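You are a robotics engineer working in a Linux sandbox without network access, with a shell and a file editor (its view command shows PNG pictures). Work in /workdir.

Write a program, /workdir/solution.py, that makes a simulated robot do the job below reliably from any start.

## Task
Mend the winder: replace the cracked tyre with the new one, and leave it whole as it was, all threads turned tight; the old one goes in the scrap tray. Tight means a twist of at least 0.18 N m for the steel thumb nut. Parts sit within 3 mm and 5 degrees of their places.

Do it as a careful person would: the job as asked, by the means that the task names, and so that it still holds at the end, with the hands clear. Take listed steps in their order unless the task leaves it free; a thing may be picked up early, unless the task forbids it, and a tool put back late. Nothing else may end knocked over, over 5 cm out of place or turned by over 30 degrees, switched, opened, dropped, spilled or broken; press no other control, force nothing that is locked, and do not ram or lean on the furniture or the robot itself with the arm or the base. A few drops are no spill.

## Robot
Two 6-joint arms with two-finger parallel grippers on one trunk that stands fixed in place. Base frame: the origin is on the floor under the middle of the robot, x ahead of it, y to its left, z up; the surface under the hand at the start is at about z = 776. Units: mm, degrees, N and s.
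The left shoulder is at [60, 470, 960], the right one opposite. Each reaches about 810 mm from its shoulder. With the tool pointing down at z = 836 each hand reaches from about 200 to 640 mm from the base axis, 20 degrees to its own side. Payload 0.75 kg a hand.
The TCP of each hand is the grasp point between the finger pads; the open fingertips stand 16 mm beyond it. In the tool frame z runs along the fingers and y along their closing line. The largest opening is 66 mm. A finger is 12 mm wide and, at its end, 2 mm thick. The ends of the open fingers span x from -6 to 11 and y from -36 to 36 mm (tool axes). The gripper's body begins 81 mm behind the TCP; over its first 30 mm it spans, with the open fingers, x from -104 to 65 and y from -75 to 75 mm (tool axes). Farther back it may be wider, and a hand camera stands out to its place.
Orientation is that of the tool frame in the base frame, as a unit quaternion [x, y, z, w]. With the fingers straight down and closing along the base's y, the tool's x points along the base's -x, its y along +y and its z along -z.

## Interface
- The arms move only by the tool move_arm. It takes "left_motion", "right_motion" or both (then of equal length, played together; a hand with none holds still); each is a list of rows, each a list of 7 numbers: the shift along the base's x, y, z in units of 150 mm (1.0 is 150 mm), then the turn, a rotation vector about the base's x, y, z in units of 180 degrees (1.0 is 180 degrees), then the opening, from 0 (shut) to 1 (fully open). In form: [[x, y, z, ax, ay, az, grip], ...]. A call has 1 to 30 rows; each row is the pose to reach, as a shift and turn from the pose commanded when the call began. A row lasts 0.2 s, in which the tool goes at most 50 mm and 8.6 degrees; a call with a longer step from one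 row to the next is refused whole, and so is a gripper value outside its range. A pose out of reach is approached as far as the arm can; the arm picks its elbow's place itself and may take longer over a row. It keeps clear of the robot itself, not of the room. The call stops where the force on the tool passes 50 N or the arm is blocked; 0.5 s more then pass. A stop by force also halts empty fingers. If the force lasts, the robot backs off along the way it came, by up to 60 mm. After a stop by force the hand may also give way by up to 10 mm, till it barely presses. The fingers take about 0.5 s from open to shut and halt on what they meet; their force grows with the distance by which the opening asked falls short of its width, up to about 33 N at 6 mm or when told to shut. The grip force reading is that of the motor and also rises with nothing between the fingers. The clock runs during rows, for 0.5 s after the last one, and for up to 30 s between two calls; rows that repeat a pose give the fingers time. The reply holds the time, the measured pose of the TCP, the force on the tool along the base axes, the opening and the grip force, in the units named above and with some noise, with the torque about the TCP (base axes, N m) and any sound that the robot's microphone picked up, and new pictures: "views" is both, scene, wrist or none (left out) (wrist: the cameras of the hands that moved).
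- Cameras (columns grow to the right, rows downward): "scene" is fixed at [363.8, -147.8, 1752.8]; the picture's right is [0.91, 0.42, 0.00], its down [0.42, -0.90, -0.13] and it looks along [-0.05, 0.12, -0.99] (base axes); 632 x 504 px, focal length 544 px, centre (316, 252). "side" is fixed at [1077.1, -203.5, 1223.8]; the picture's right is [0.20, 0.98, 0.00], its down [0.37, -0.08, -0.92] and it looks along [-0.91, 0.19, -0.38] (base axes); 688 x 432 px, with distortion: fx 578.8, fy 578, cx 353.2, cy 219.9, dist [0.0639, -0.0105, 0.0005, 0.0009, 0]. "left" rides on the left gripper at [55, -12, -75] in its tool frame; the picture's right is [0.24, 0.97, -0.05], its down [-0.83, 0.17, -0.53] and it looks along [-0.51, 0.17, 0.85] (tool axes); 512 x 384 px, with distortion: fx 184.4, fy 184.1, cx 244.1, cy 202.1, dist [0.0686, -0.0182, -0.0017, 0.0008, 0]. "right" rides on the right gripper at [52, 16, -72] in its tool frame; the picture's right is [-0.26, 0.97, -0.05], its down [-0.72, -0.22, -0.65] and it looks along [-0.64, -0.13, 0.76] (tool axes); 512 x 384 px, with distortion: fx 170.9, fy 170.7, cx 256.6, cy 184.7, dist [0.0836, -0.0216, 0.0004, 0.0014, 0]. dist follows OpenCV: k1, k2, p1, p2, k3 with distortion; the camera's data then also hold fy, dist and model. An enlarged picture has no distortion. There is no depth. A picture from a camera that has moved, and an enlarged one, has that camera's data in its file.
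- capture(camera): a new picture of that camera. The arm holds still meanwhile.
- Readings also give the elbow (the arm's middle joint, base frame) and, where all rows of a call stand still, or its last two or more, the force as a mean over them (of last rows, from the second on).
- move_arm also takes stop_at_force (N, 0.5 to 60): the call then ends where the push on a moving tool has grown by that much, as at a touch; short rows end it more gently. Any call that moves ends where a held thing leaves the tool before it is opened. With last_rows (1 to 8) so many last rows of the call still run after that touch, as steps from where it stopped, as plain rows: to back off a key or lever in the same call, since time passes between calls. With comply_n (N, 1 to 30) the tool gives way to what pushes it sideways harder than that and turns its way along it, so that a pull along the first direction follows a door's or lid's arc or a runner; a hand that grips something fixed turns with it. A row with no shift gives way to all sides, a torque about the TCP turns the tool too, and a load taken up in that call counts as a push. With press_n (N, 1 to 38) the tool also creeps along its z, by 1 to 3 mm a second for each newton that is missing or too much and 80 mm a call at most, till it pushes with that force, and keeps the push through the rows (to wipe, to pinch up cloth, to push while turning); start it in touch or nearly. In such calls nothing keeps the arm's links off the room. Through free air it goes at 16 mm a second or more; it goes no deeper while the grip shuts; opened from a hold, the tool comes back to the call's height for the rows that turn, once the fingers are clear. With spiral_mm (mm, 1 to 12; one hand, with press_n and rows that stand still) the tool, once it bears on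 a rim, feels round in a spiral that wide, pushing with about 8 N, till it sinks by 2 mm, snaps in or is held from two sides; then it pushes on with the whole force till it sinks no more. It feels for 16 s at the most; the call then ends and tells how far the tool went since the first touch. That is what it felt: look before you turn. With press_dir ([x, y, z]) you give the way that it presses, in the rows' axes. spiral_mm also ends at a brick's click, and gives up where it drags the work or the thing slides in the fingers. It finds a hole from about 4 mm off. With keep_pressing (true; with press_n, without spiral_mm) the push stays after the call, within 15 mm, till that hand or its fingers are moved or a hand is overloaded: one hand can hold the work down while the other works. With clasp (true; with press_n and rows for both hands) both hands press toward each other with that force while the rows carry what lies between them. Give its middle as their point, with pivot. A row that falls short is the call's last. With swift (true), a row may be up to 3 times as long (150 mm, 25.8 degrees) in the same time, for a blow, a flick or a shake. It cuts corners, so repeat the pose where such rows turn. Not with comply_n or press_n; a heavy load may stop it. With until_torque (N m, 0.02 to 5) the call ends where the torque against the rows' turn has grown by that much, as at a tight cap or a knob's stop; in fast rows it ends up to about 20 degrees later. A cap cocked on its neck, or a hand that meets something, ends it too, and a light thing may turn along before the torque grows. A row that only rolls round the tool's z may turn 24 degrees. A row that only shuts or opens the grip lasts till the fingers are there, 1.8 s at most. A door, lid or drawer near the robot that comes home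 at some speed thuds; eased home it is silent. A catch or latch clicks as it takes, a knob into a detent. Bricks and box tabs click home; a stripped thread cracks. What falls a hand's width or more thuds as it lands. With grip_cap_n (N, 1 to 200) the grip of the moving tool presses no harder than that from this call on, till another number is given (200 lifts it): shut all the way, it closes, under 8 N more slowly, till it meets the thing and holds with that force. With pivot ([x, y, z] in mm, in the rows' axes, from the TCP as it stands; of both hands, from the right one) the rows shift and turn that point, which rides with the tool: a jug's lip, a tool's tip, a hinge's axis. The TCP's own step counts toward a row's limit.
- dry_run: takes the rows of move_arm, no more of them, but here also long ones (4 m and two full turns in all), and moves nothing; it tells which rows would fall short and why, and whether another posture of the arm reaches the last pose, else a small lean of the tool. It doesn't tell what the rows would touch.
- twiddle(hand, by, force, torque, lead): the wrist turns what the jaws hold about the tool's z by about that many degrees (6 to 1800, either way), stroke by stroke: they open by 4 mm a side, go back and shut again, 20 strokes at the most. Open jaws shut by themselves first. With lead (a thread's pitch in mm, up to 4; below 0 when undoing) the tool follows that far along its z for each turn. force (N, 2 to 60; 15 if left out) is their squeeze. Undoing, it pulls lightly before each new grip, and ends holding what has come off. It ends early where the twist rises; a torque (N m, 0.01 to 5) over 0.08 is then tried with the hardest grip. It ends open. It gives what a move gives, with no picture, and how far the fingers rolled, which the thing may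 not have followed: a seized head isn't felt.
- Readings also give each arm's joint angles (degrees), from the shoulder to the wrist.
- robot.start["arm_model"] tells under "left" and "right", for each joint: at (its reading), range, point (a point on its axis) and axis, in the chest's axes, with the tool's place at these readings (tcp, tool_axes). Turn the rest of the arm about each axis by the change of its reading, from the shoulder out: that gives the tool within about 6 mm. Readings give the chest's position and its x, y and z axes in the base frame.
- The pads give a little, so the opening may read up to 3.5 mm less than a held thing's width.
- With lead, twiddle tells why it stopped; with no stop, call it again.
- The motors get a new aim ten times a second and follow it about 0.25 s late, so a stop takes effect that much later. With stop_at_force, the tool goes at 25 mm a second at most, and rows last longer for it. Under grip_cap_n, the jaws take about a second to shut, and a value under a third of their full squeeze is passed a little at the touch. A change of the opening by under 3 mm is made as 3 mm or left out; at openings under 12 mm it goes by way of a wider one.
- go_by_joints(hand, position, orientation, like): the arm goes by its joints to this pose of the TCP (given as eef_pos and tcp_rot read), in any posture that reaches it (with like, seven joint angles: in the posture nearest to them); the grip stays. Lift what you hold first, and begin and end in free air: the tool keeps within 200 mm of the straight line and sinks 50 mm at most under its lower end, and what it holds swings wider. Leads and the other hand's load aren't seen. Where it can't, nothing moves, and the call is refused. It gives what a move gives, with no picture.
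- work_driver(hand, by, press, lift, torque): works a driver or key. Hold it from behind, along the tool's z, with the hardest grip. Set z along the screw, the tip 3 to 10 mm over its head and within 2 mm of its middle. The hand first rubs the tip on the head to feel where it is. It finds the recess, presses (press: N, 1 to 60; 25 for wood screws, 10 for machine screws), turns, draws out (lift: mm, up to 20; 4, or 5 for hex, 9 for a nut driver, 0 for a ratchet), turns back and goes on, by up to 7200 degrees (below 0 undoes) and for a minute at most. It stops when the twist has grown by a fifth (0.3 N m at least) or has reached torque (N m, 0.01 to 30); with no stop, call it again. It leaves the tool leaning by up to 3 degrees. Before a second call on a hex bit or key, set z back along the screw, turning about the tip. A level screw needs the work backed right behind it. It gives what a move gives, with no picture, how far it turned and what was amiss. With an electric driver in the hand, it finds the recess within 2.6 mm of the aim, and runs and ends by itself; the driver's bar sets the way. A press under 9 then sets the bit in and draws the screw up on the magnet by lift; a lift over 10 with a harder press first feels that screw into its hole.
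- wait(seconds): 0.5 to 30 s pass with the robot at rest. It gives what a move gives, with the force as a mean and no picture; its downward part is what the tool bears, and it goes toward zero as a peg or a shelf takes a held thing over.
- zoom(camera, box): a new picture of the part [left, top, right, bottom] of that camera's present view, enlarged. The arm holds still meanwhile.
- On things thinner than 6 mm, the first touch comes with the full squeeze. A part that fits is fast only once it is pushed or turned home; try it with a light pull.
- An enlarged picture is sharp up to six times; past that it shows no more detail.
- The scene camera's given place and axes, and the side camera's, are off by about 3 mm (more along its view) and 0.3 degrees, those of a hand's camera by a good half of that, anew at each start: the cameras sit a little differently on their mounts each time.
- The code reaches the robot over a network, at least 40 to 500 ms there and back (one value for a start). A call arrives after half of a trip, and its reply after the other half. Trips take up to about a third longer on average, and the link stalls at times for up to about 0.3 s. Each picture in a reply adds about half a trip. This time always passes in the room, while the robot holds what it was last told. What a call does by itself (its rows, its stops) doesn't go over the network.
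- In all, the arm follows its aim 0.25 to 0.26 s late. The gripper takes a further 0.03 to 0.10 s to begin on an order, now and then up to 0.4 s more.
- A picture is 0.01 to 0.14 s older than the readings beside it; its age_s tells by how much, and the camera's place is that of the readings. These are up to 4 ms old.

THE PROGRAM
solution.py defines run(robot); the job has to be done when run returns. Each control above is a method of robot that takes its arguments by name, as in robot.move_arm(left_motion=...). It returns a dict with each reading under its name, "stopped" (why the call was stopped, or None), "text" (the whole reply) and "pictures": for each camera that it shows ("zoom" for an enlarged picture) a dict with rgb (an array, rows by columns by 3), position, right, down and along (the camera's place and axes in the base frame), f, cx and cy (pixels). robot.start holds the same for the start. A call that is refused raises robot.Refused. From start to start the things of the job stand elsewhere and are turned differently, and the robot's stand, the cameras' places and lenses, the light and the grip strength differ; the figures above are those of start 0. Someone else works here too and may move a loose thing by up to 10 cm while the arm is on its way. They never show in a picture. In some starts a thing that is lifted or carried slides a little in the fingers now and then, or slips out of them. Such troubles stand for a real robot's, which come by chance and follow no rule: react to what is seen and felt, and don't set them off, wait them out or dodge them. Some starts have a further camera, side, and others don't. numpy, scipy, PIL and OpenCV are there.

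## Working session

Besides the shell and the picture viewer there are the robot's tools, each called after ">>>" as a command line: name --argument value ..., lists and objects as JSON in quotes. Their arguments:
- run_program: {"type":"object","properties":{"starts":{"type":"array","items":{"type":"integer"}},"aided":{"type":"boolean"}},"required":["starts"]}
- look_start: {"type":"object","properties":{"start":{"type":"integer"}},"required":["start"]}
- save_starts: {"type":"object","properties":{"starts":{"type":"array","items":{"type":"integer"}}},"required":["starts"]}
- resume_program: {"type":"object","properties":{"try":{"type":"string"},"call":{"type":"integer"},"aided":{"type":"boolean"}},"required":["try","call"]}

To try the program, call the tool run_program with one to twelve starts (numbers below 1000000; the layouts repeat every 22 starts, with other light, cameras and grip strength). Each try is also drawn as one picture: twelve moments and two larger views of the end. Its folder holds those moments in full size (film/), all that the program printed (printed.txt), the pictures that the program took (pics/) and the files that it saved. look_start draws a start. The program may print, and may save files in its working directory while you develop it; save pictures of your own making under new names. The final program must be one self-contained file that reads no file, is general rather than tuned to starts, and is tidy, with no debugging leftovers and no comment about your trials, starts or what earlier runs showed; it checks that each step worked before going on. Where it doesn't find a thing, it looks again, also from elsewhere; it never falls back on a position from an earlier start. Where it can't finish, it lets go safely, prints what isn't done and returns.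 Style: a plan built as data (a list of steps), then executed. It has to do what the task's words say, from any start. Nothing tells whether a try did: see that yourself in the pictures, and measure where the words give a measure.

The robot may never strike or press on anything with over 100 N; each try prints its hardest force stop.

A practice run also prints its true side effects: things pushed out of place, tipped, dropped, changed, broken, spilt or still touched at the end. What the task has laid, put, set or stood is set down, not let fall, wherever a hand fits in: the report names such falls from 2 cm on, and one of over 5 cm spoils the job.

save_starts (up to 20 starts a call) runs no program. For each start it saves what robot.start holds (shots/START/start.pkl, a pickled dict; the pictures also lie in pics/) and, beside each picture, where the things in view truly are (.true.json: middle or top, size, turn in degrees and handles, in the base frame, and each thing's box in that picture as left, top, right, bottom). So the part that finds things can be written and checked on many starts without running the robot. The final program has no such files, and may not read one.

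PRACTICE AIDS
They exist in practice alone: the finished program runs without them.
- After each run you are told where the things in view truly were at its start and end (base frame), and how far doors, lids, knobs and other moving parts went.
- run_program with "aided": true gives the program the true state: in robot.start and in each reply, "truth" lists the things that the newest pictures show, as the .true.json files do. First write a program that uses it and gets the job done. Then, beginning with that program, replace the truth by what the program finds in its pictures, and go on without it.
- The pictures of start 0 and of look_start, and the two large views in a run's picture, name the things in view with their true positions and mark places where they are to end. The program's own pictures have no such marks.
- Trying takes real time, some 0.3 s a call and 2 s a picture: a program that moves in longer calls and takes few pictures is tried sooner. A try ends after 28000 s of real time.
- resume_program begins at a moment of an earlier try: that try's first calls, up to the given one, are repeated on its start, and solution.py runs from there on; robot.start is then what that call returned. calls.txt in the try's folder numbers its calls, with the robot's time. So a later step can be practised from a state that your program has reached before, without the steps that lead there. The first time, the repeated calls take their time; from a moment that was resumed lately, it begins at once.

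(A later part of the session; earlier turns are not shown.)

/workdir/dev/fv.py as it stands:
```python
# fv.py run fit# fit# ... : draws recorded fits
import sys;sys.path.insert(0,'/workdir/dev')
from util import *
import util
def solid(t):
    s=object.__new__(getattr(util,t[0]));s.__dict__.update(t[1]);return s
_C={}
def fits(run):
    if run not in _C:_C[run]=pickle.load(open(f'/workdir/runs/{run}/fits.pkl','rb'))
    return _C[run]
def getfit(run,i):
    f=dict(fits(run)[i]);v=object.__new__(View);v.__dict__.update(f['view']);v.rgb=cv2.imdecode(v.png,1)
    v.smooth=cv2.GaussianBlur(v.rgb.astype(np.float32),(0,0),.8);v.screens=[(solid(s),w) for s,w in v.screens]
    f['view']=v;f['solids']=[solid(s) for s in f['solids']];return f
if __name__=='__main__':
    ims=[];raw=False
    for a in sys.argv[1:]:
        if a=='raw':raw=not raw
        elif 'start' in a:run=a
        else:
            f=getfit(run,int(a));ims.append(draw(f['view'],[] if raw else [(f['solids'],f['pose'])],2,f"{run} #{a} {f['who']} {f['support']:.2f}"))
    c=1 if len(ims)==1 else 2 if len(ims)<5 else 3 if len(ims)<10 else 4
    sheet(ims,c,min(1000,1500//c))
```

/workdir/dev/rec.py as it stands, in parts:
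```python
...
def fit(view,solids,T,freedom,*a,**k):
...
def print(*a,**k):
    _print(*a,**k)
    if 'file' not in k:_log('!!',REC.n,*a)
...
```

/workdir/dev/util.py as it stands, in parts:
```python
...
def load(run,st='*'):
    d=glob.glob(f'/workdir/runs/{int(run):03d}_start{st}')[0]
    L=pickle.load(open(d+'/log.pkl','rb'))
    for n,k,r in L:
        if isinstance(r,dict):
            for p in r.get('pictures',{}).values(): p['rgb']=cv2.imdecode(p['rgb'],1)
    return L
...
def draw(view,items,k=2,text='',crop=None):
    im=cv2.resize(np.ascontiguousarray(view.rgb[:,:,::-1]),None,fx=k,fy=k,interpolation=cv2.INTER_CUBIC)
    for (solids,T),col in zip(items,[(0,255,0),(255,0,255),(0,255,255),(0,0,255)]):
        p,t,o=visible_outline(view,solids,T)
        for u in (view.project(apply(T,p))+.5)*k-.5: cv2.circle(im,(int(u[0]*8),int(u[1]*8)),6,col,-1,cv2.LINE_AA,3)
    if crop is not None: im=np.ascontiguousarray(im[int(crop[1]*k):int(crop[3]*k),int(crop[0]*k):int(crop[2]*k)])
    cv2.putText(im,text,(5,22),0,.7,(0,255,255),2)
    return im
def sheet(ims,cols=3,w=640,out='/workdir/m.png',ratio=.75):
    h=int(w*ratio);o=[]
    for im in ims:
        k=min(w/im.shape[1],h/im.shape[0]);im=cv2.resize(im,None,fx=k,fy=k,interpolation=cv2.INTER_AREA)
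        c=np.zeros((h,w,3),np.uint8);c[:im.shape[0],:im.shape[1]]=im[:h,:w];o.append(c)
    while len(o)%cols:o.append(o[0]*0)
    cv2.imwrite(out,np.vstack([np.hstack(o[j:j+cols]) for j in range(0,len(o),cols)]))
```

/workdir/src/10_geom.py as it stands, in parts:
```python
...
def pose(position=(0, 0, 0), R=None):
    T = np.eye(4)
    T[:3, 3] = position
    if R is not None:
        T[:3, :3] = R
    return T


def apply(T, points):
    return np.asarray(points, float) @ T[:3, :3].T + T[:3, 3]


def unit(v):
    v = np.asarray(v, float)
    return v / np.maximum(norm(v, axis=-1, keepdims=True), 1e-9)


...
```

View /workdir/m.png

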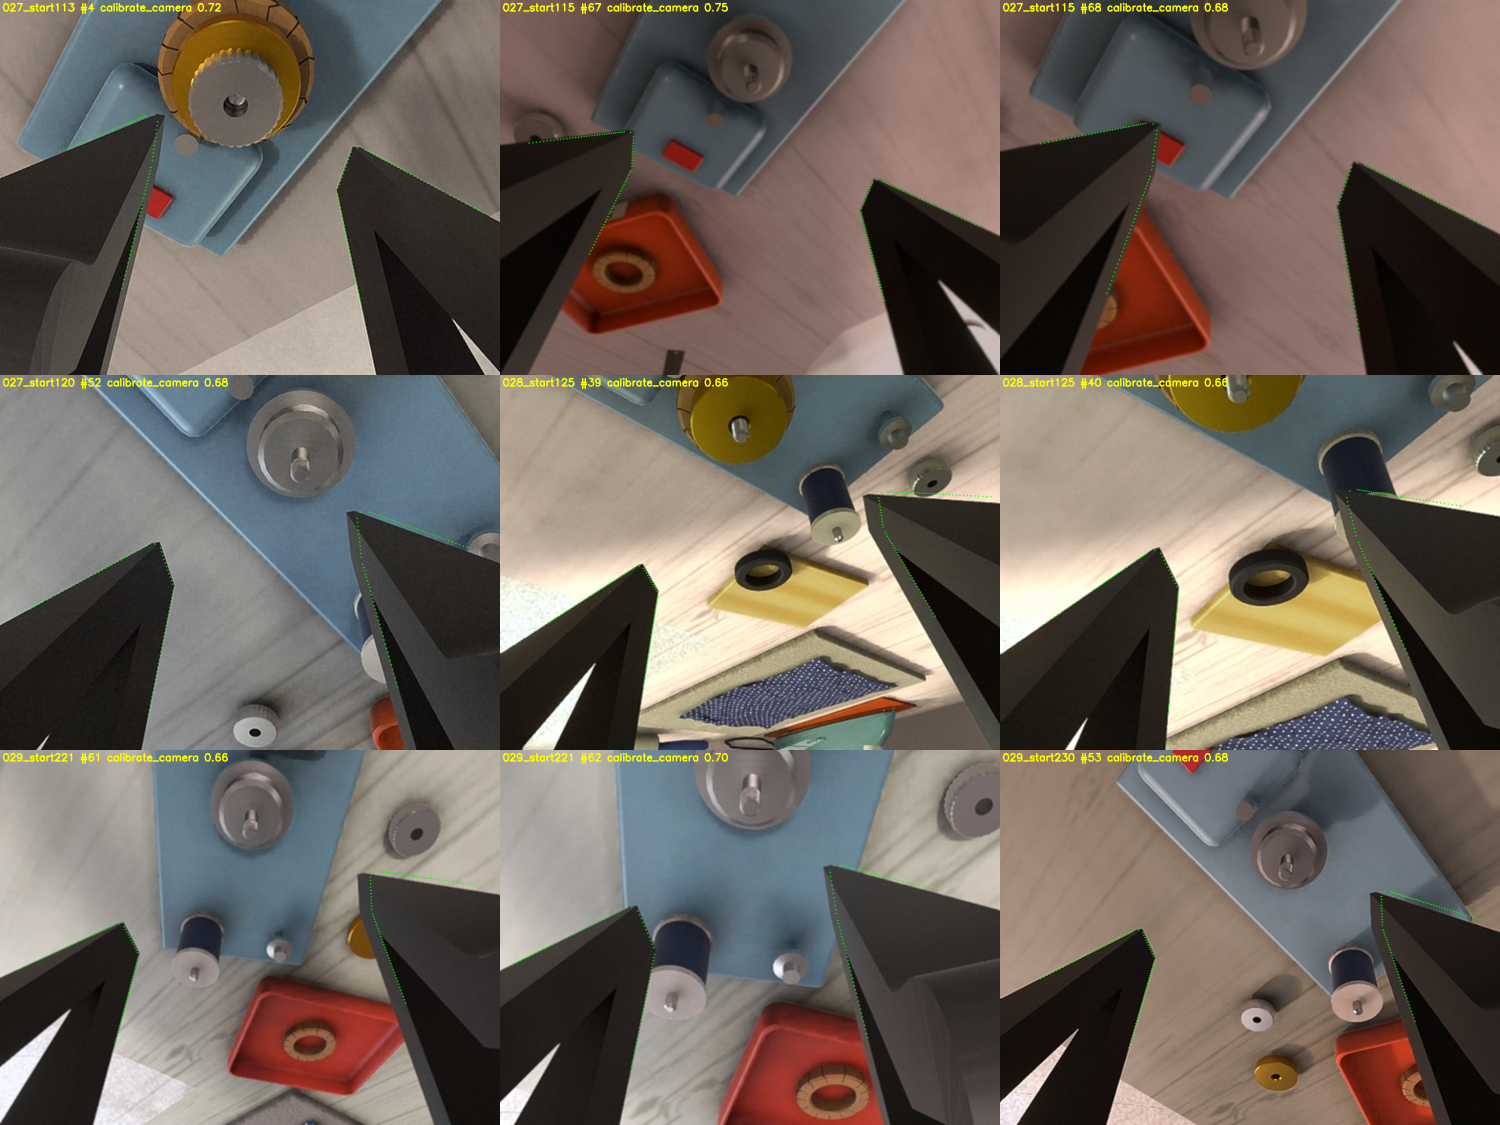

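```bash
cd /workdir && cat > dev/t_cal.py <<'EOF'
import sys;sys.path.insert(0,'/workdir/dev')
from fv import *
import os
for d in sorted(glob.glob('/workdir/runs/02[789]_start*')):
    run=os.path.basename(d);out=[]
    for i,f in enumerate(fits(run)):
        if f['who']!='calibrate_camera':continue
        f=getfit(run,i);T=f['T'];t=time.time()
        c=[fit(f['view'],f['solids'],T@pose(-z*unit(apply(inv(T),f['view'].eye))),(3,3,3,0,0,0,0),5,1) for z in(-5,-2.5,0,2.5,5)]
        b=max(c,key=lambda x:x.support)
        out.append((f['support'],b.support,(inv(T)@f['pose'])[:3,3],(inv(T)@b.pose)[:3,3],time.time()-t))
    for k in range(0,len(out),2):
        a,b=out[k:k+2]
        if min(a[0],b[0])<.8 or norm(a[3]-b[3])>.9 or norm(a[2]-a[3])>.5: print(run,'%.2f %.2f -> %.2f %.2f'%(a[0],b[0],a[1],b[1]),a[2],b[2],'->',a[3],b[3],'%.1f'%a[4])
    del fv_cache[run]
EOF
sed -i 's/del fv_cache\[run\]/import fv;fv._C.clear()/' dev/t_cal.py && python3 dev/t_cal.py
```

```text
027_start110 0.91 0.86 -> 0.91 0.86 [-2.92 -1.07  2.82] [-3.32 -1.18  3.66] -> [-2.92 -1.07  2.84] [-3.33 -1.18  3.69] 0.4
027_start110 0.94 0.88 -> 0.94 0.88 [ 3.73 -0.93 -2.12] [ 3.38 -0.84 -1.22] -> [ 3.74 -0.93 -2.18] [ 3.41 -0.84 -1.34] 0.3
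027_start111 0.77 0.78 -> 0.77 0.78 [-1.03 -2.05  0.68] [-1.28 -2.15  1.39] -> [-1.04 -2.06  0.72] [-1.33 -2.17  1.52] 0.3
027_start113 0.93 0.72 -> 0.93 0.84 [-0.71  1.36  4.24] [1.   0.17 0.63] -> [-0.73  1.37  4.41] [-0.45  1.25  3.74] 0.3
027_start115 0.75 0.68 -> 0.75 0.68 [-0.85  0.26  0.16] [-0.35 -0.18 -0.84] -> [-0.85  0.26  0.15] [-0.27 -0.23 -1.08] 0.3
027_start117 0.94 0.78 -> 0.94 0.78 [ 0.27 -1.82 -1.86] [ 0.37 -1.74 -1.96] -> [ 0.28 -1.82 -1.89] [ 0.33 -1.77 -1.86] 0.3
027_start120 0.92 0.68 -> 0.93 0.83 [-4.12 -0.59  2.98] [-1.77  0.96 -2.05] -> [-4.14 -0.59  3.13] [-4.12 -0.57  3.06] 0.3
028_start124 0.80 0.78 -> 0.81 0.80 [-1.09 -3.21  2.07] [-1.15 -3.22  2.48] -> [-1.1  -3.22  2.15] [-1.2  -3.25  2.65] 0.4
028_start125 0.77 0.88 -> 0.77 0.88 [-0.11  0.54 -0.54] [-0.13  0.51 -0.39] -> [-0.11  0.54 -0.54] [-0.17  0.52 -0.3 ] 0.3
028_start125 0.66 0.66 -> 0.92 0.80 [-1.2   1.32 -0.09] [-1.5   0.36  0.74] -> [-3.69 -1.16  5.77] [-3.67 -1.17  5.78] 0.3
028_start128 0.80 0.85 -> 0.80 0.86 [ 2.14 -2.53 -2.52] [ 1.81 -2.44 -1.62] -> [ 2.14 -2.53 -2.52] [ 1.8  -2.44 -1.57] 0.3
028_start128 0.98 0.94 -> 0.98 0.94 [-1.18  0.14  1.78] [-1.53  0.05  2.56] -> [-1.19  0.14  1.81] [-1.56  0.03  2.65] 0.3
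029_start123 0.76 0.80 -> 0.77 0.80 [-0.31  0.68 -0.  ] [-0.48  0.82  0.65] -> [-0.33  0.7   0.08] [-0.51  0.84  0.74] 0.3
029_start221 0.66 0.70 -> 0.90 0.88 [ 0.66 -1.97 -0.84] [-0.09 -3.21  1.13] -> [-1.27 -4.27  4.01] [-1.38 -4.36  4.4 ] 0.3
029_start225 0.83 0.80 -> 0.83 0.80 [-1.    1.12 -0.98] [-1.09  1.17 -0.77] -> [-1.02  1.13 -0.93] [-1.06  1.15 -0.83] 0.3
029_start226 0.84 0.78 -> 0.85 0.78 [-1.77  1.97  0.94] [-1.8   1.93  1.22] -> [-1.79  1.97  1.02] [-1.84  1.92  1.32] 0.3
029_start228 0.78 0.84 -> 0.79 0.84 [-0.01 -0.63  0.22] [-0.13 -0.56  0.62] -> [-0.05 -0.61  0.38] [-0.13 -0.55  0.63] 0.3
029_start230 0.68 0.70 -> 0.95 0.93 [-2.68  0.69 -0.44] [-3.53 -0.43  1.42] -> [-4.83 -1.42  4.01] [-4.97 -1.49  4.32] 0.3
```

```bash
cd /workdir && for d in runs/02[789]_start*; do echo "$(basename $d): $(grep -h "best_grasp.*new tyre" $d/trace.txt | sed -n 2p | cut -c17-140)"; done; python3 - <<'EOF'
import json,glob
for s in (0,1,2,3,4):
    t=json.load(open(glob.glob(f'/workdir/shots/{s}/pics/*scene.true.json')[0]))
    t=t if isinstance(t,list) else t.get('things',t)
    for x in t:
        if 'tyre' in x['name'] or 'board' in x['name'] or 'winder' in x['name']:print(s,{k:v for k,v in x.items() if k!='box'})
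EOF
```

```text
027_start110: right (0, 0) new tyre [  68.6 -206.9    7.6] tilt [-0.3 -0.3] 0 []
027_start111: right (0, 8) new tyre [  46.1 -194.4    5.7] tilt [0.2 0.7] 1 []
027_start112: right (56, 4) new tyre [  11.  -151.4    2.6] tilt [0.2 0.4] 0 []
027_start113: left (88, 0) new tyre [-55.4 224.9   5.6] tilt [1.3 0.8] 2 []
027_start114: right (-56, 44) new tyre [  0.2 225.6   5.1] tilt [0.7 0.1] 1 []
027_start115: left (0, 20) new tyre [ 91.3 245.    5.9] tilt [-0.3 -0.4] 1 []
027_start116: left (8, -4) new tyre [ 23.5 258.2   2.3] tilt [-12.3   8.6] 15 []
027_start117: left (0, 0) new tyre [ 99.7 170.8  -1.9] tilt [ 0.8 -0.6] 1 []
027_start118: right (0, 0) new tyre [  40.5 -180.1    5.5] tilt [-0.5  1.1] 1 []
027_start119: left (24, 20) new tyre [131.5 265.6  -2. ] tilt [ 0.9 -0.3] 1 []
027_start120: right (0, 0) new tyre [ 113.5 -190.3    6.6] tilt [-0.1  0.3] 0 []
028_start121: right (0, 32) new tyre [ 61.9 249.9   6.8] tilt [0.  0.6] 1 []
028_start122: right (-32, -16) new tyre [ -12.8 -156.4    5.2] tilt [-0.6  0.8] 1 []
028_start123: 
028_start124: right (-8, 12) new tyre [-88.6 134.    4.7] tilt [ 0.9 -0.6] 1 []
028_start125: left (0, 8) new tyre [111.6 106.5   7. ] tilt [0.4 0.5] 1 []
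028_start126: right (0, 12) new tyre [  65.7 -229.8    6.3] tilt [-0.   0.9] 1 []
028_start127: right (0, 0) new tyre [ 135.5 -219.9    7.8] tilt [0.7 0.7] 1 []
028_start128: left (0, 0) new tyre [-30.2 243.5   8.6] tilt [ 0.3 -0.5] 1 []
028_start129: right (-88, -20) new tyre [  -4.6 -214.9    5. ] tilt [0.1 0.6] 1 []
028_start130: left (0, 32) new tyre [ 90.3 277.    9.3] tilt [ 1.1 -0.7] 1 []
028_start131: left (-96, 20) new tyre [ 96.9 172.2   0.8] tilt [ 2.4 -1.5] 3 []
029_start123: left (0, 12) new tyre [159.9 195.7   6.6] tilt [ 0.3 -0.2] 0 []
029_start220: right (-24, -36) new tyre [  73.1 -209.2    5.4] tilt [0.5 0.2] 1 []
029_start221: right (-40, -32) new tyre [  47.4 -205.     5.2] tilt [0.2 0.4] 0 []
029_start222: right (56, 4) new tyre [  15.9 -146.2    3.8] tilt [0.4 0.6] 1 []
029_start223: left (0, 4) new tyre [-50.7 229.7   7.7] tilt [0.5 0.5] 1 []
029_start224: right (128, -32) new tyre [ -7.8 218.3   5.5] tilt [ 0.8 -0.1] 1 []
029_start225: left (0, 12) new tyre [ 89.  242.6   6.3] tilt [ 0.4 -0.4] 1 []
029_start226: left (8, -4) new tyre [ 25.5 260.4   2.7] tilt [-11.6   8.8] 15 []
029_start227: left (0, 0) new tyre [ 93.5 171.2  -3.3] tilt [ 0.  -0.5] 1 []
029_start228: right (32, 28) new tyre [  34.6 -181.7    4.4] tilt [0.  0.3] 0 []
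029_start229: left (-136, -28) new tyre [128.1 254.4  -0.4] tilt [0.5 0. ] 1 []
029_start230: right (0, 0) new tyre [ 115.1 -194.3    6.6] tilt [0.3 0.4] 0 []
0 {'name': 'table bobbin winder', 'centre': [397.0, -50.0, 808.0], 'size': [182.0, 96.0, 65.0], 'yaw': -40.0, 'tilt': 0, 'foot_top_z': [776.0, 841.0]}
0 {'name': 'new tyre', 'centre': [471.0, -271.0, 789.0], 'size': [46.0, 46.0, 11.0], 'yaw': 9.0, 'tilt': 0, 'foot_top_z': [783.0, 794.0]}
0 {'name': 'cracked tyre', 'centre': [406.0, -57.0, 819.0], 'size': [46.0, 46.0, 11.0], 'yaw': -40.0, 'tilt': 0, 'foot_top_z': [814.0, 824.0]}
0 {'name': 'spare tyre board', 'centre': [467.0, -257.0, 779.0], 'size': [114.0, 99.0, 8.0], 'yaw': 72.0, 'tilt': 0, 'foot_top_z': [775.0, 783.0]}
1 {'name': 'table bobbin winder', 'centre': [403.0, 29.0, 807.0], 'size': [177.0, 93.0, 63.0], 'yaw': -141.0, 'tilt': 0, 'foot_top_z': [775.0, 839.0]}
1 {'name': 'new tyre', 'centre': [431.0, -165.0, 788.0], 'size': [45.0, 45.0, 10.0], 'yaw': 9.0, 'tilt': 0, 'foot_top_z': [783.0, 793.0]}
1 {'name': 'cracked tyre', 'centre': [394.0, 22.0, 818.0], 'size': [45.0, 45.0, 10.0], 'yaw': -141.0, 'tilt': 0, 'foot_top_z': [813.0, 823.0]}
1 {'name': 'spare tyre board', 'centre': [457.0, -169.0, 779.0], 'size': [111.0, 99.0, 8.0], 'yaw': 43.0, 'tilt': 0, 'foot_top_z': [775.0, 783.0]}
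2 {'name': 'table bobbin winder', 'centre': [461.0, -22.0, 812.0], 'size': [184.0, 97.0, 66.0], 'yaw': -104.0, 'tilt': 0, 'foot_top_z': [779.0, 845.0]}
2 {'name': 'new tyre', 'centre': [469.0, -190.0, 792.0], 'size': [47.0, 47.0, 11.0], 'yaw': -176.0, 'tilt': 0, 'foot_top_z': [787.0, 797.0]}
2 {'name': 'cracked tyre', 'centre': [458.0, -33.0, 823.0], 'size': [47.0, 47.0, 11.0], 'yaw': -104.0, 'tilt': 0, 'foot_top_z': [818.0, 828.0]}
2 {'name': 'spare tyre board', 'centre': [472.0, -250.0, 783.0], 'size': [116.0, 94.0, 8.0], 'yaw': -119.0, 'tilt': 0, 'foot_top_z': [779.0, 787.0]}
3 {'name': 'table bobbin winder', 'centre': [433.0, 37.0, 804.0], 'size': [190.0, 100.0, 68.0], 'yaw': -68.0, 'tilt': 0, 'foot_top_z': [770.0, 838.0]}
3 {'name': 'new tyre', 'centre': [376.0, 261.0, 784.0], 'size': [48.0, 48.0, 11.0], 'yaw': 53.0, 'tilt': 0, 'foot_top_z': [778.0, 789.0]}
3 {'name': 'cracked tyre', 'centre': [437.0, 26.0, 816.0], 'size': [48.0, 48.0, 11.0], 'yaw': -68.0, 'tilt': 0, 'foot_top_z': [810.0, 821.0]}
3 {'name': 'spare tyre board', 'centre': [399.0, 244.0, 774.0], 'size': [114.0, 98.0, 8.0], 'yaw': -108.0, 'tilt': 0, 'foot_top_z': [770.0, 778.0]}
4 {'name': 'table bobbin winder', 'centre': [410.0, -122.0, 811.0], 'size': [188.0, 99.0, 67.0], 'yaw': -99.0, 'tilt': 0, 'foot_top_z': [777.0, 844.0]}
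4 {'name': 'new tyre', 'centre': [396.0, 79.0, 790.0], 'size': [48.0, 48.0, 11.0], 'yaw': 133.0, 'tilt': 0, 'foot_top_z': [785.0, 796.0]}
4 {'name': 'cracked tyre', 'centre': [408.0, -134.0, 822.0], 'size': [48.0, 48.0, 11.0], 'yaw': -99.0, 'tilt': 0, 'foot_top_z': [817.0, 828.0]}
4 {'name': 'spare tyre board', 'centre': [386.0, 115.0, 781.0], 'size': [119.0, 93.0, 8.0], 'yaw': -94.0, 'tilt': 0, 'foot_top_z': [777.0, 785.0]}
```

```bash
cd /workdir && awk '/^== 4/,/^== 5/' runs/029_start221/trace.txt | grep -v "fit#.*recognise" | cut -c1-200 | sed -n 22,95p; ls runs/029_start221 runs/029_start221/film
```

```text
 310 travel miss [ 0.2  0.3 -0.8  0.1 -0.2  0.4] r [  53.7 -208.4   23.1] tilt [-30.5   1.5] j6 30 F[15.4  7.8  9.3] tw -0.13 w 58.0 sp 38
 320 settle 10 calls miss [-1.3 -0.8 -3.  -0.4  0.6  0.3] r [  55.2 -207.3   23.3] tilt [-29.8   1.9] j6 30 F[14.2  7.  14.4] tw -0.40 w 58.2 sp 38
 321 set_grip r [  55.7 -207.8   23.3] tilt [-29.4   1.8] j6 30 F[15.6  7.9 13.2] tw -0.32 w 43.2 sp 40 33.1
 322 travel miss [-1.3  0.6 -0.5  0.1  0.2 -0. ] r [  57.  -208.4  104.5] tilt [-29.2   1.7] j6 33 F[ 0.4  0.  -6.9] tw -0.02 w 43.2 sp 32
 323 travel miss [ 1.3  1.7  2.1  0.4 -0.3 -0.3] r [  6.3 -11.7 101.9] tilt [-17.1  23.7] j6 95 F[-15.1 -16.7   1.3] tw 0.02 w 43.2 sp 28
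 324    fit#67 sight 0.82 0.69 n182 moved [ 3.7 -1.4 -1.6] [ 0.2 -1.1 -0.2]
 324 sight err [ 0.   0.   5.1  1.6  1.1 -0. ] W [379.9  39.6 777.6] -144.5
 325    fit#68 inspect_load 0.94 0.86 n119 moved [ 2.2 -1.3  0.5] [-1.5 -0.8  0. ]
 325 inspect_load in hand [-0.5 -1.8 21.1] [30.7  0.6] [ 4.2 -3.1 85. ] tilt [0.6 2. ]
 326 travel miss [-0.7 -0.3 -2.6 -0.1  0.2  0. ] r [ 8.4 -7.6 91.4] tilt [-17.4  25.3] j6 92 F[18.8 20.2 -1.9] tw 0.01 w 43.2 sp 37
 326 settle 0 calls miss [-0.7 -0.3 -2.6 -0.1  0.2  0. ] r [ 8.4 -7.6 91.4] tilt [-17.4  25.3] j6 92 F[18.8 20.2 -1.9] tw 0.01 w 43.2 sp 37
 327    fit#69 sight 0.82 0.71 n170 moved [-0.7 -0.3 -0.1] [-0.1 -0.1  0. ]
 327 sight err [ 0.   0.   5.3  1.7  1.1 -0. ] W [380.2  40.4 777.6] -144.5
 328 travel miss [-1.4  0.1 -0.7 -0.1  0.1 -0.1] r [ 9.1 -8.  71.2] tilt [-17.5  25.2] j6 90 F[3.  3.6 5.1] tw -0.02 w 43.2 sp 38
 328 settle 0 calls miss [-1.4  0.1 -0.7 -0.1  0.1 -0.1] r [ 9.1 -8.  71.2] tilt [-17.5  25.2] j6 90 F[3.  3.6 5.1] tw -0.02 w 43.2 sp 38
 329    fit#70 sight 0.82 0.63 n199 moved [-0.8 -0.5  1.7] [0.2 0.2 0.3]
 329 sight err [ 0.   0.   3.7  1.4  1.2 -0. ] W [380.8  41.  777.6] -144.2
 330    fit#71 sight 0.82 0.64 n199 moved [ 0. -0.  0.] [ 0.  0. -0.]
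 330 sight err [ 0.   0.   3.7  1.4  1.2 -0. ] W [380.8  41.  777.6] -144.2
 331    fit#72 inspect_load 0.90 0.81 n119 moved [-0. -0.  0.] [0.2 0.  0. ]
 331 inspect_load in hand [-0.4 -1.8 21.1] [30.6  0.5] [ 0.9 -0.7 51.6] tilt [-0.3 -0.1]
 333 settle 2 calls miss [-0.5  0.7 -1.4 -0.3  0.4  0.1] r [ 8.2 -8.6 67.1] tilt [-17.2  25.3] j6 90 F[4.  2.7 0.4] tw 0.01 w 43.2 sp 39
 334    fit#73 sight 0.82 0.64 n200 moved [ 0.5  0.5 -2.1] [-0.   0.3  0. ]
 334 sight err [ 0.   0.   5.7  1.2  1.  -0. ] W [381.   40.4 777.6] -144.2
 335    fit#74 inspect_load 0.90 0.78 n119 moved [ 0. -0.  0.] [-0.1 -0.1 -0. ]
 335 inspect_load in hand [-0.4 -1.8 21.1] [30.7  0.5] [ 0.5 -0.  51. ] tilt [-0.7 -0.2]
 340 settle 5 calls miss [ 0.  -0.4  0.9  0.1  0.1  0.1] r [ 7.7 -7.5 64.2] tilt [-17.5  25.1] j6 90 F[-9.6 -8.9 -3.5] tw -0.09 w 43.2 sp 38
 346 creep 6 calls left 9.3 r [ 7.9 -7.4 59.7] tilt [-17.8  25.5] j6 89 F[ 4.9  3.3 10.7] tw -0.06 w 43.2 sp 38
 347    fit#75 sight 0.80 0.67 n216 moved [-0.1 -0.4 -0. ] [-0.2 -0.3 -0.2]
 347 sight err [ 0.   0.   5.7  1.5  1.  -0. ] W [380.6  40.9 777.6] -144.4
 348    fit#76 inspect_load 0.74 0.59 n119 moved [-0. -0. -0.] [0.1 0.2 0. ]
 348 inspect_load in hand [-0.4 -1.8 21.1] [30.5  0.6] [ 0.4  0.2 41.8] tilt [ 0.7 -0.7]
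 358 creep 10 calls left 6.2 r [ 8.6 -7.4 58.2] tilt [-17.9  26.8] j6 88 F[ 7.   6.4 23.3] tw -0.26 w 43.2 sp 42
 359 bear 0 r [ 8.3 -7.9 58.3] tilt [-17.8  26.7] j6 88 F[-6.1 -6.7 -2.7] tw -0.08 w 43.2 sp 42
 360 set_grip r [ 9.2 -8.7 58.7] tilt [-17.6  26.8] j6 88 F[-7.9 -7.4 -2.1] tw -0.01 w 58.0 sp 43 0.0
 361 travel miss [ 1.8  4.4 16.2  1.3 -0.3 -0.7] r [  7.4 -13.1  59. ] tilt [-18.2  25.5] j6 89 F[  0.    1.3 -15.8] tw 0.08 w 58.0 sp 42
 362    fit#77 sight 0.82 0.71 n196 moved [11.9  4.1  0.7] [-0.   0.3 -0. ]
 362 sight err [ 0.   0.   5.   1.3  0.8 -0. ] W [373.8  31.  777.6] -144.5
 363    fit#78 gauge 0.70 0.50 n124 moved [-0.5 -0.1  3.5] [-0.3  1.7  0. ]
 363 gauge [ 0.3  0.3 39.6] tilt [1.7 0.3] level 40.82
!! 363 fit the new tyre: the new tyre doesn't sit right
 364 travel miss [ 4.   7.7 39.7  3.1 -1.7 -0.4] r [ 10.2 -10.9  64.3] tilt [-19.6  22.8] j6 91 F[ 13.3  13.6 -23.3] tw 0.04 w 58.0 sp 39
      STOP stopped in row 2 (right hand): the force on the tool passed its limit at 50 N (the readings are from after the stop); the commanded pose is now the measured one
!! 365 fit the new tyre: the right arm was stopped in row 2 (right hand): the force on the tool passed its limit at 50 N (the readings are from after the stop); the commanded pose is now the measured 
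 367 travel miss [ 4.4  7.5 39.4  3.1 -1.8 -0.6] r [  3.3 -27.4  64.6] tilt [-21.6  18.7] j6 93 F[ 13.7  14.9 -23.1] tw 0.10 w 58.0 sp 40
      STOP stopped in row 2 (right hand): the force on the tool passed its limit at 50 N (the readings are from after the stop); the commanded pose is now the measured one
!! 368 fit the new tyre: the right arm was stopped in row 2 (right hand): the force on the tool passed its limit at 50 N (the readings are from after the stop); the commanded pose is now the measured 
 370 travel miss [ 1.9  6.2 32.2  2.7 -1.3 -0.3] r [ -0.1 -39.7  71.8] tilt [-22.8  15.4] j6 94 F[  8.9   9.8 -20.4] tw 0.10 w 58.0 sp 39
      STOP stopped in row 2 (right hand): the force on the tool passed its limit at 50 N (the readings are from after the stop); the commanded pose is now the measured one
!! 371 fit the new tyre: the right arm was stopped in row 2 (right hand): the force on the tool passed its limit at 50 N (the readings are from after the stop); the commanded pose is now the measured 
 373 travel miss [ 2.6  5.7 32.1  2.5 -1.5 -0.3] r [ -6.3 -54.3  71.9] tilt [-24.6  11.8] j6 94 F[ 14.5  14.4 -20.5] tw 0.11 w 57.7 sp 41
      STOP stopped in row 2 (right hand): the force on the tool passed its limit at 50 N (the readings are from after the stop); the commanded pose is now the measured one
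!! 374 fit the new tyre: the right arm was stopped in row 2 (right hand): the force on the tool passed its limit at 50 N (the readings are from after the stop); the commanded pose is now the measured 
 376 travel miss [ 1.2  5.5 21.8  1.8 -0.8 -0.5] r [-11.7 -69.9  82.2] tilt [-25.2   8.9] j6 93 F[  4.6   4.8 -18.2] tw 0.06 w 57.7 sp 45
      STOP stopped in row 3 (right hand): the force on the tool passed its limit at 50 N (the readings are from after the stop); the commanded pose is now the measured one
!! 377 fit the new tyre: the right arm was stopped in row 3 (right hand): the force on the tool passed its limit at 50 N (the readings are from after the stop); the commanded pose is now the measured 
 379 travel miss [-0.1  3.1 14.6  1.3 -0.6 -0.5] r [-17.8 -88.8  89.4] tilt [-26.5   5.9] j6 90 F[  0.4  -0.5 -16.2] tw 0.11 w 57.7 sp 52
      STOP stopped in row 5 (right hand): the force on the tool passed its limit at 50 N (the readings are from after the stop); the commanded pose is now the measured one
!! 380 fit the new tyre: the right arm was stopped in row 5 (right hand): the force on the tool passed its limit at 50 N (the readings are from after the stop); the commanded pose is now the measured 
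 382 travel miss [-0.1  0.8 -0.5 -0.   0.4 -0.2] r [ -30.  -152.8  104.5] tilt [-25.4   3.3] j6 80 F[-1.3 -1.6 -7.1] tw -0.02 w 58.0 sp 97
 384 travel miss [ 1.1  0.2  0.2  0.1 -0.1 -0.1] r [ -74.9 -548.1  222.2] tilt [-0.1 -0.1] j6 1 F[ 0.8  0.8 -8.5] tw -0.11 w 58.0 sp 270
 386 recognise new tyre (array([ 324. , -123.9,  813.1]), '30', '0.75 0.53') []
 387 best_grasp right (8, -20) new tyre [ -55.8 -161.1   13.7] tilt [12.7 25.2] 30 []
 389 travel miss [-0.7  1.   1.5  0.2  0.   0.2] r [ -50.6 -153.3  102.5] tilt [ -8.6 -17.8] j6 -5 F[ -8.7 -13.3  -1.2] tw -0.07 w 58.0 sp 94
 390 recognise new tyre None []
!! 390 fit the new tyre: the new tyre is not where it was
 392 travel miss [ 0.8 -1.4  1.6 -0.1 -0.1 -0.1] r [ -74.6 -546.5  220.8] tilt [-0.1  0.1] j6 1 F[ 1.   0.3 -7.5] tw -0.09 w 58.0 sp 270
 394 recognise new tyre (array([ 324. , -123.9,  813.1]), '29', '0.74 0.52') []
 395 best_grasp right (8, -20) new tyre [ -55.8 -161.1   13.7] tilt [12.7 25.2] 29 []
 397 travel miss [1.2 1.5 1.1 0.  0.1 0.3] r [ -52.5 -153.8  102.9] tilt [ -8.6 -17.7] j6 -5 F[ -9.1 -13.2  -1.3] tw -0.10 w 58.0 sp 96
 398 recognise new tyre None []
!! 398 fit the new tyre: the new tyre is not where it was
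 400 travel miss [ 1.7 -0.7 -0.1 -0.1  0.1 -0.4] r [ -75.5 -547.2  222.5] tilt [0.1 0.1] j6 1 F[ 2.   0.4 -7.8] tw 0.00 w 58.0 sp 270
 402 recognise new tyre (array([ 324. , -123.9,  813. ]), '29', '0.75 0.53') []
runs/029_start221:
calls.txt
ck.pkl
film
film.png
fits.pkl
log.pkl
pics
printed.txt
solution.py
trace.txt

runs/029_start221/film:
00_0s.png
01_17s.png
02_54s.png
03_88s.png
04_123s.png
05_177s.png
06_246s.png
07_340s.png
08_470s.png
09_551s.png
10_614s.png
11_684s.png
```

```bash
cd /workdir && python3 - <<'EOF'
import sys;sys.path.insert(0,'/workdir/dev')
from fv import *
ims=[]
for i in (75,77,78):
    f=getfit('029_start221',i);ims.append(draw(f['view'],[],2,f"#{i} {f['who']}"))
ims.append(cv2.imread('runs/029_start221/film/10_614s.png'))
sheet(ims,2,750)
EOF
grep -n "^36[0-9]\|^38[0-3]" runs/029_start221/calls.txt | cut -c1-80
```

```text
360:360 538.0 s move_arm
361:361 539.9 s move_arm
362:362 540.3 s capture
363:363 541.0 s zoom
364:364 543.4 s move_arm
365:365 544.8 s move_arm
366:366 546.0 s go_by_joints
367:367 548.1 s move_arm
368:368 549.4 s move_arm
369:369 550.6 s go_by_joints
380:380 568.8 s move_arm
381:381 569.9 s go_by_joints
382:382 571.9 s move_arm
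383:383 576.2 s move_arm
```

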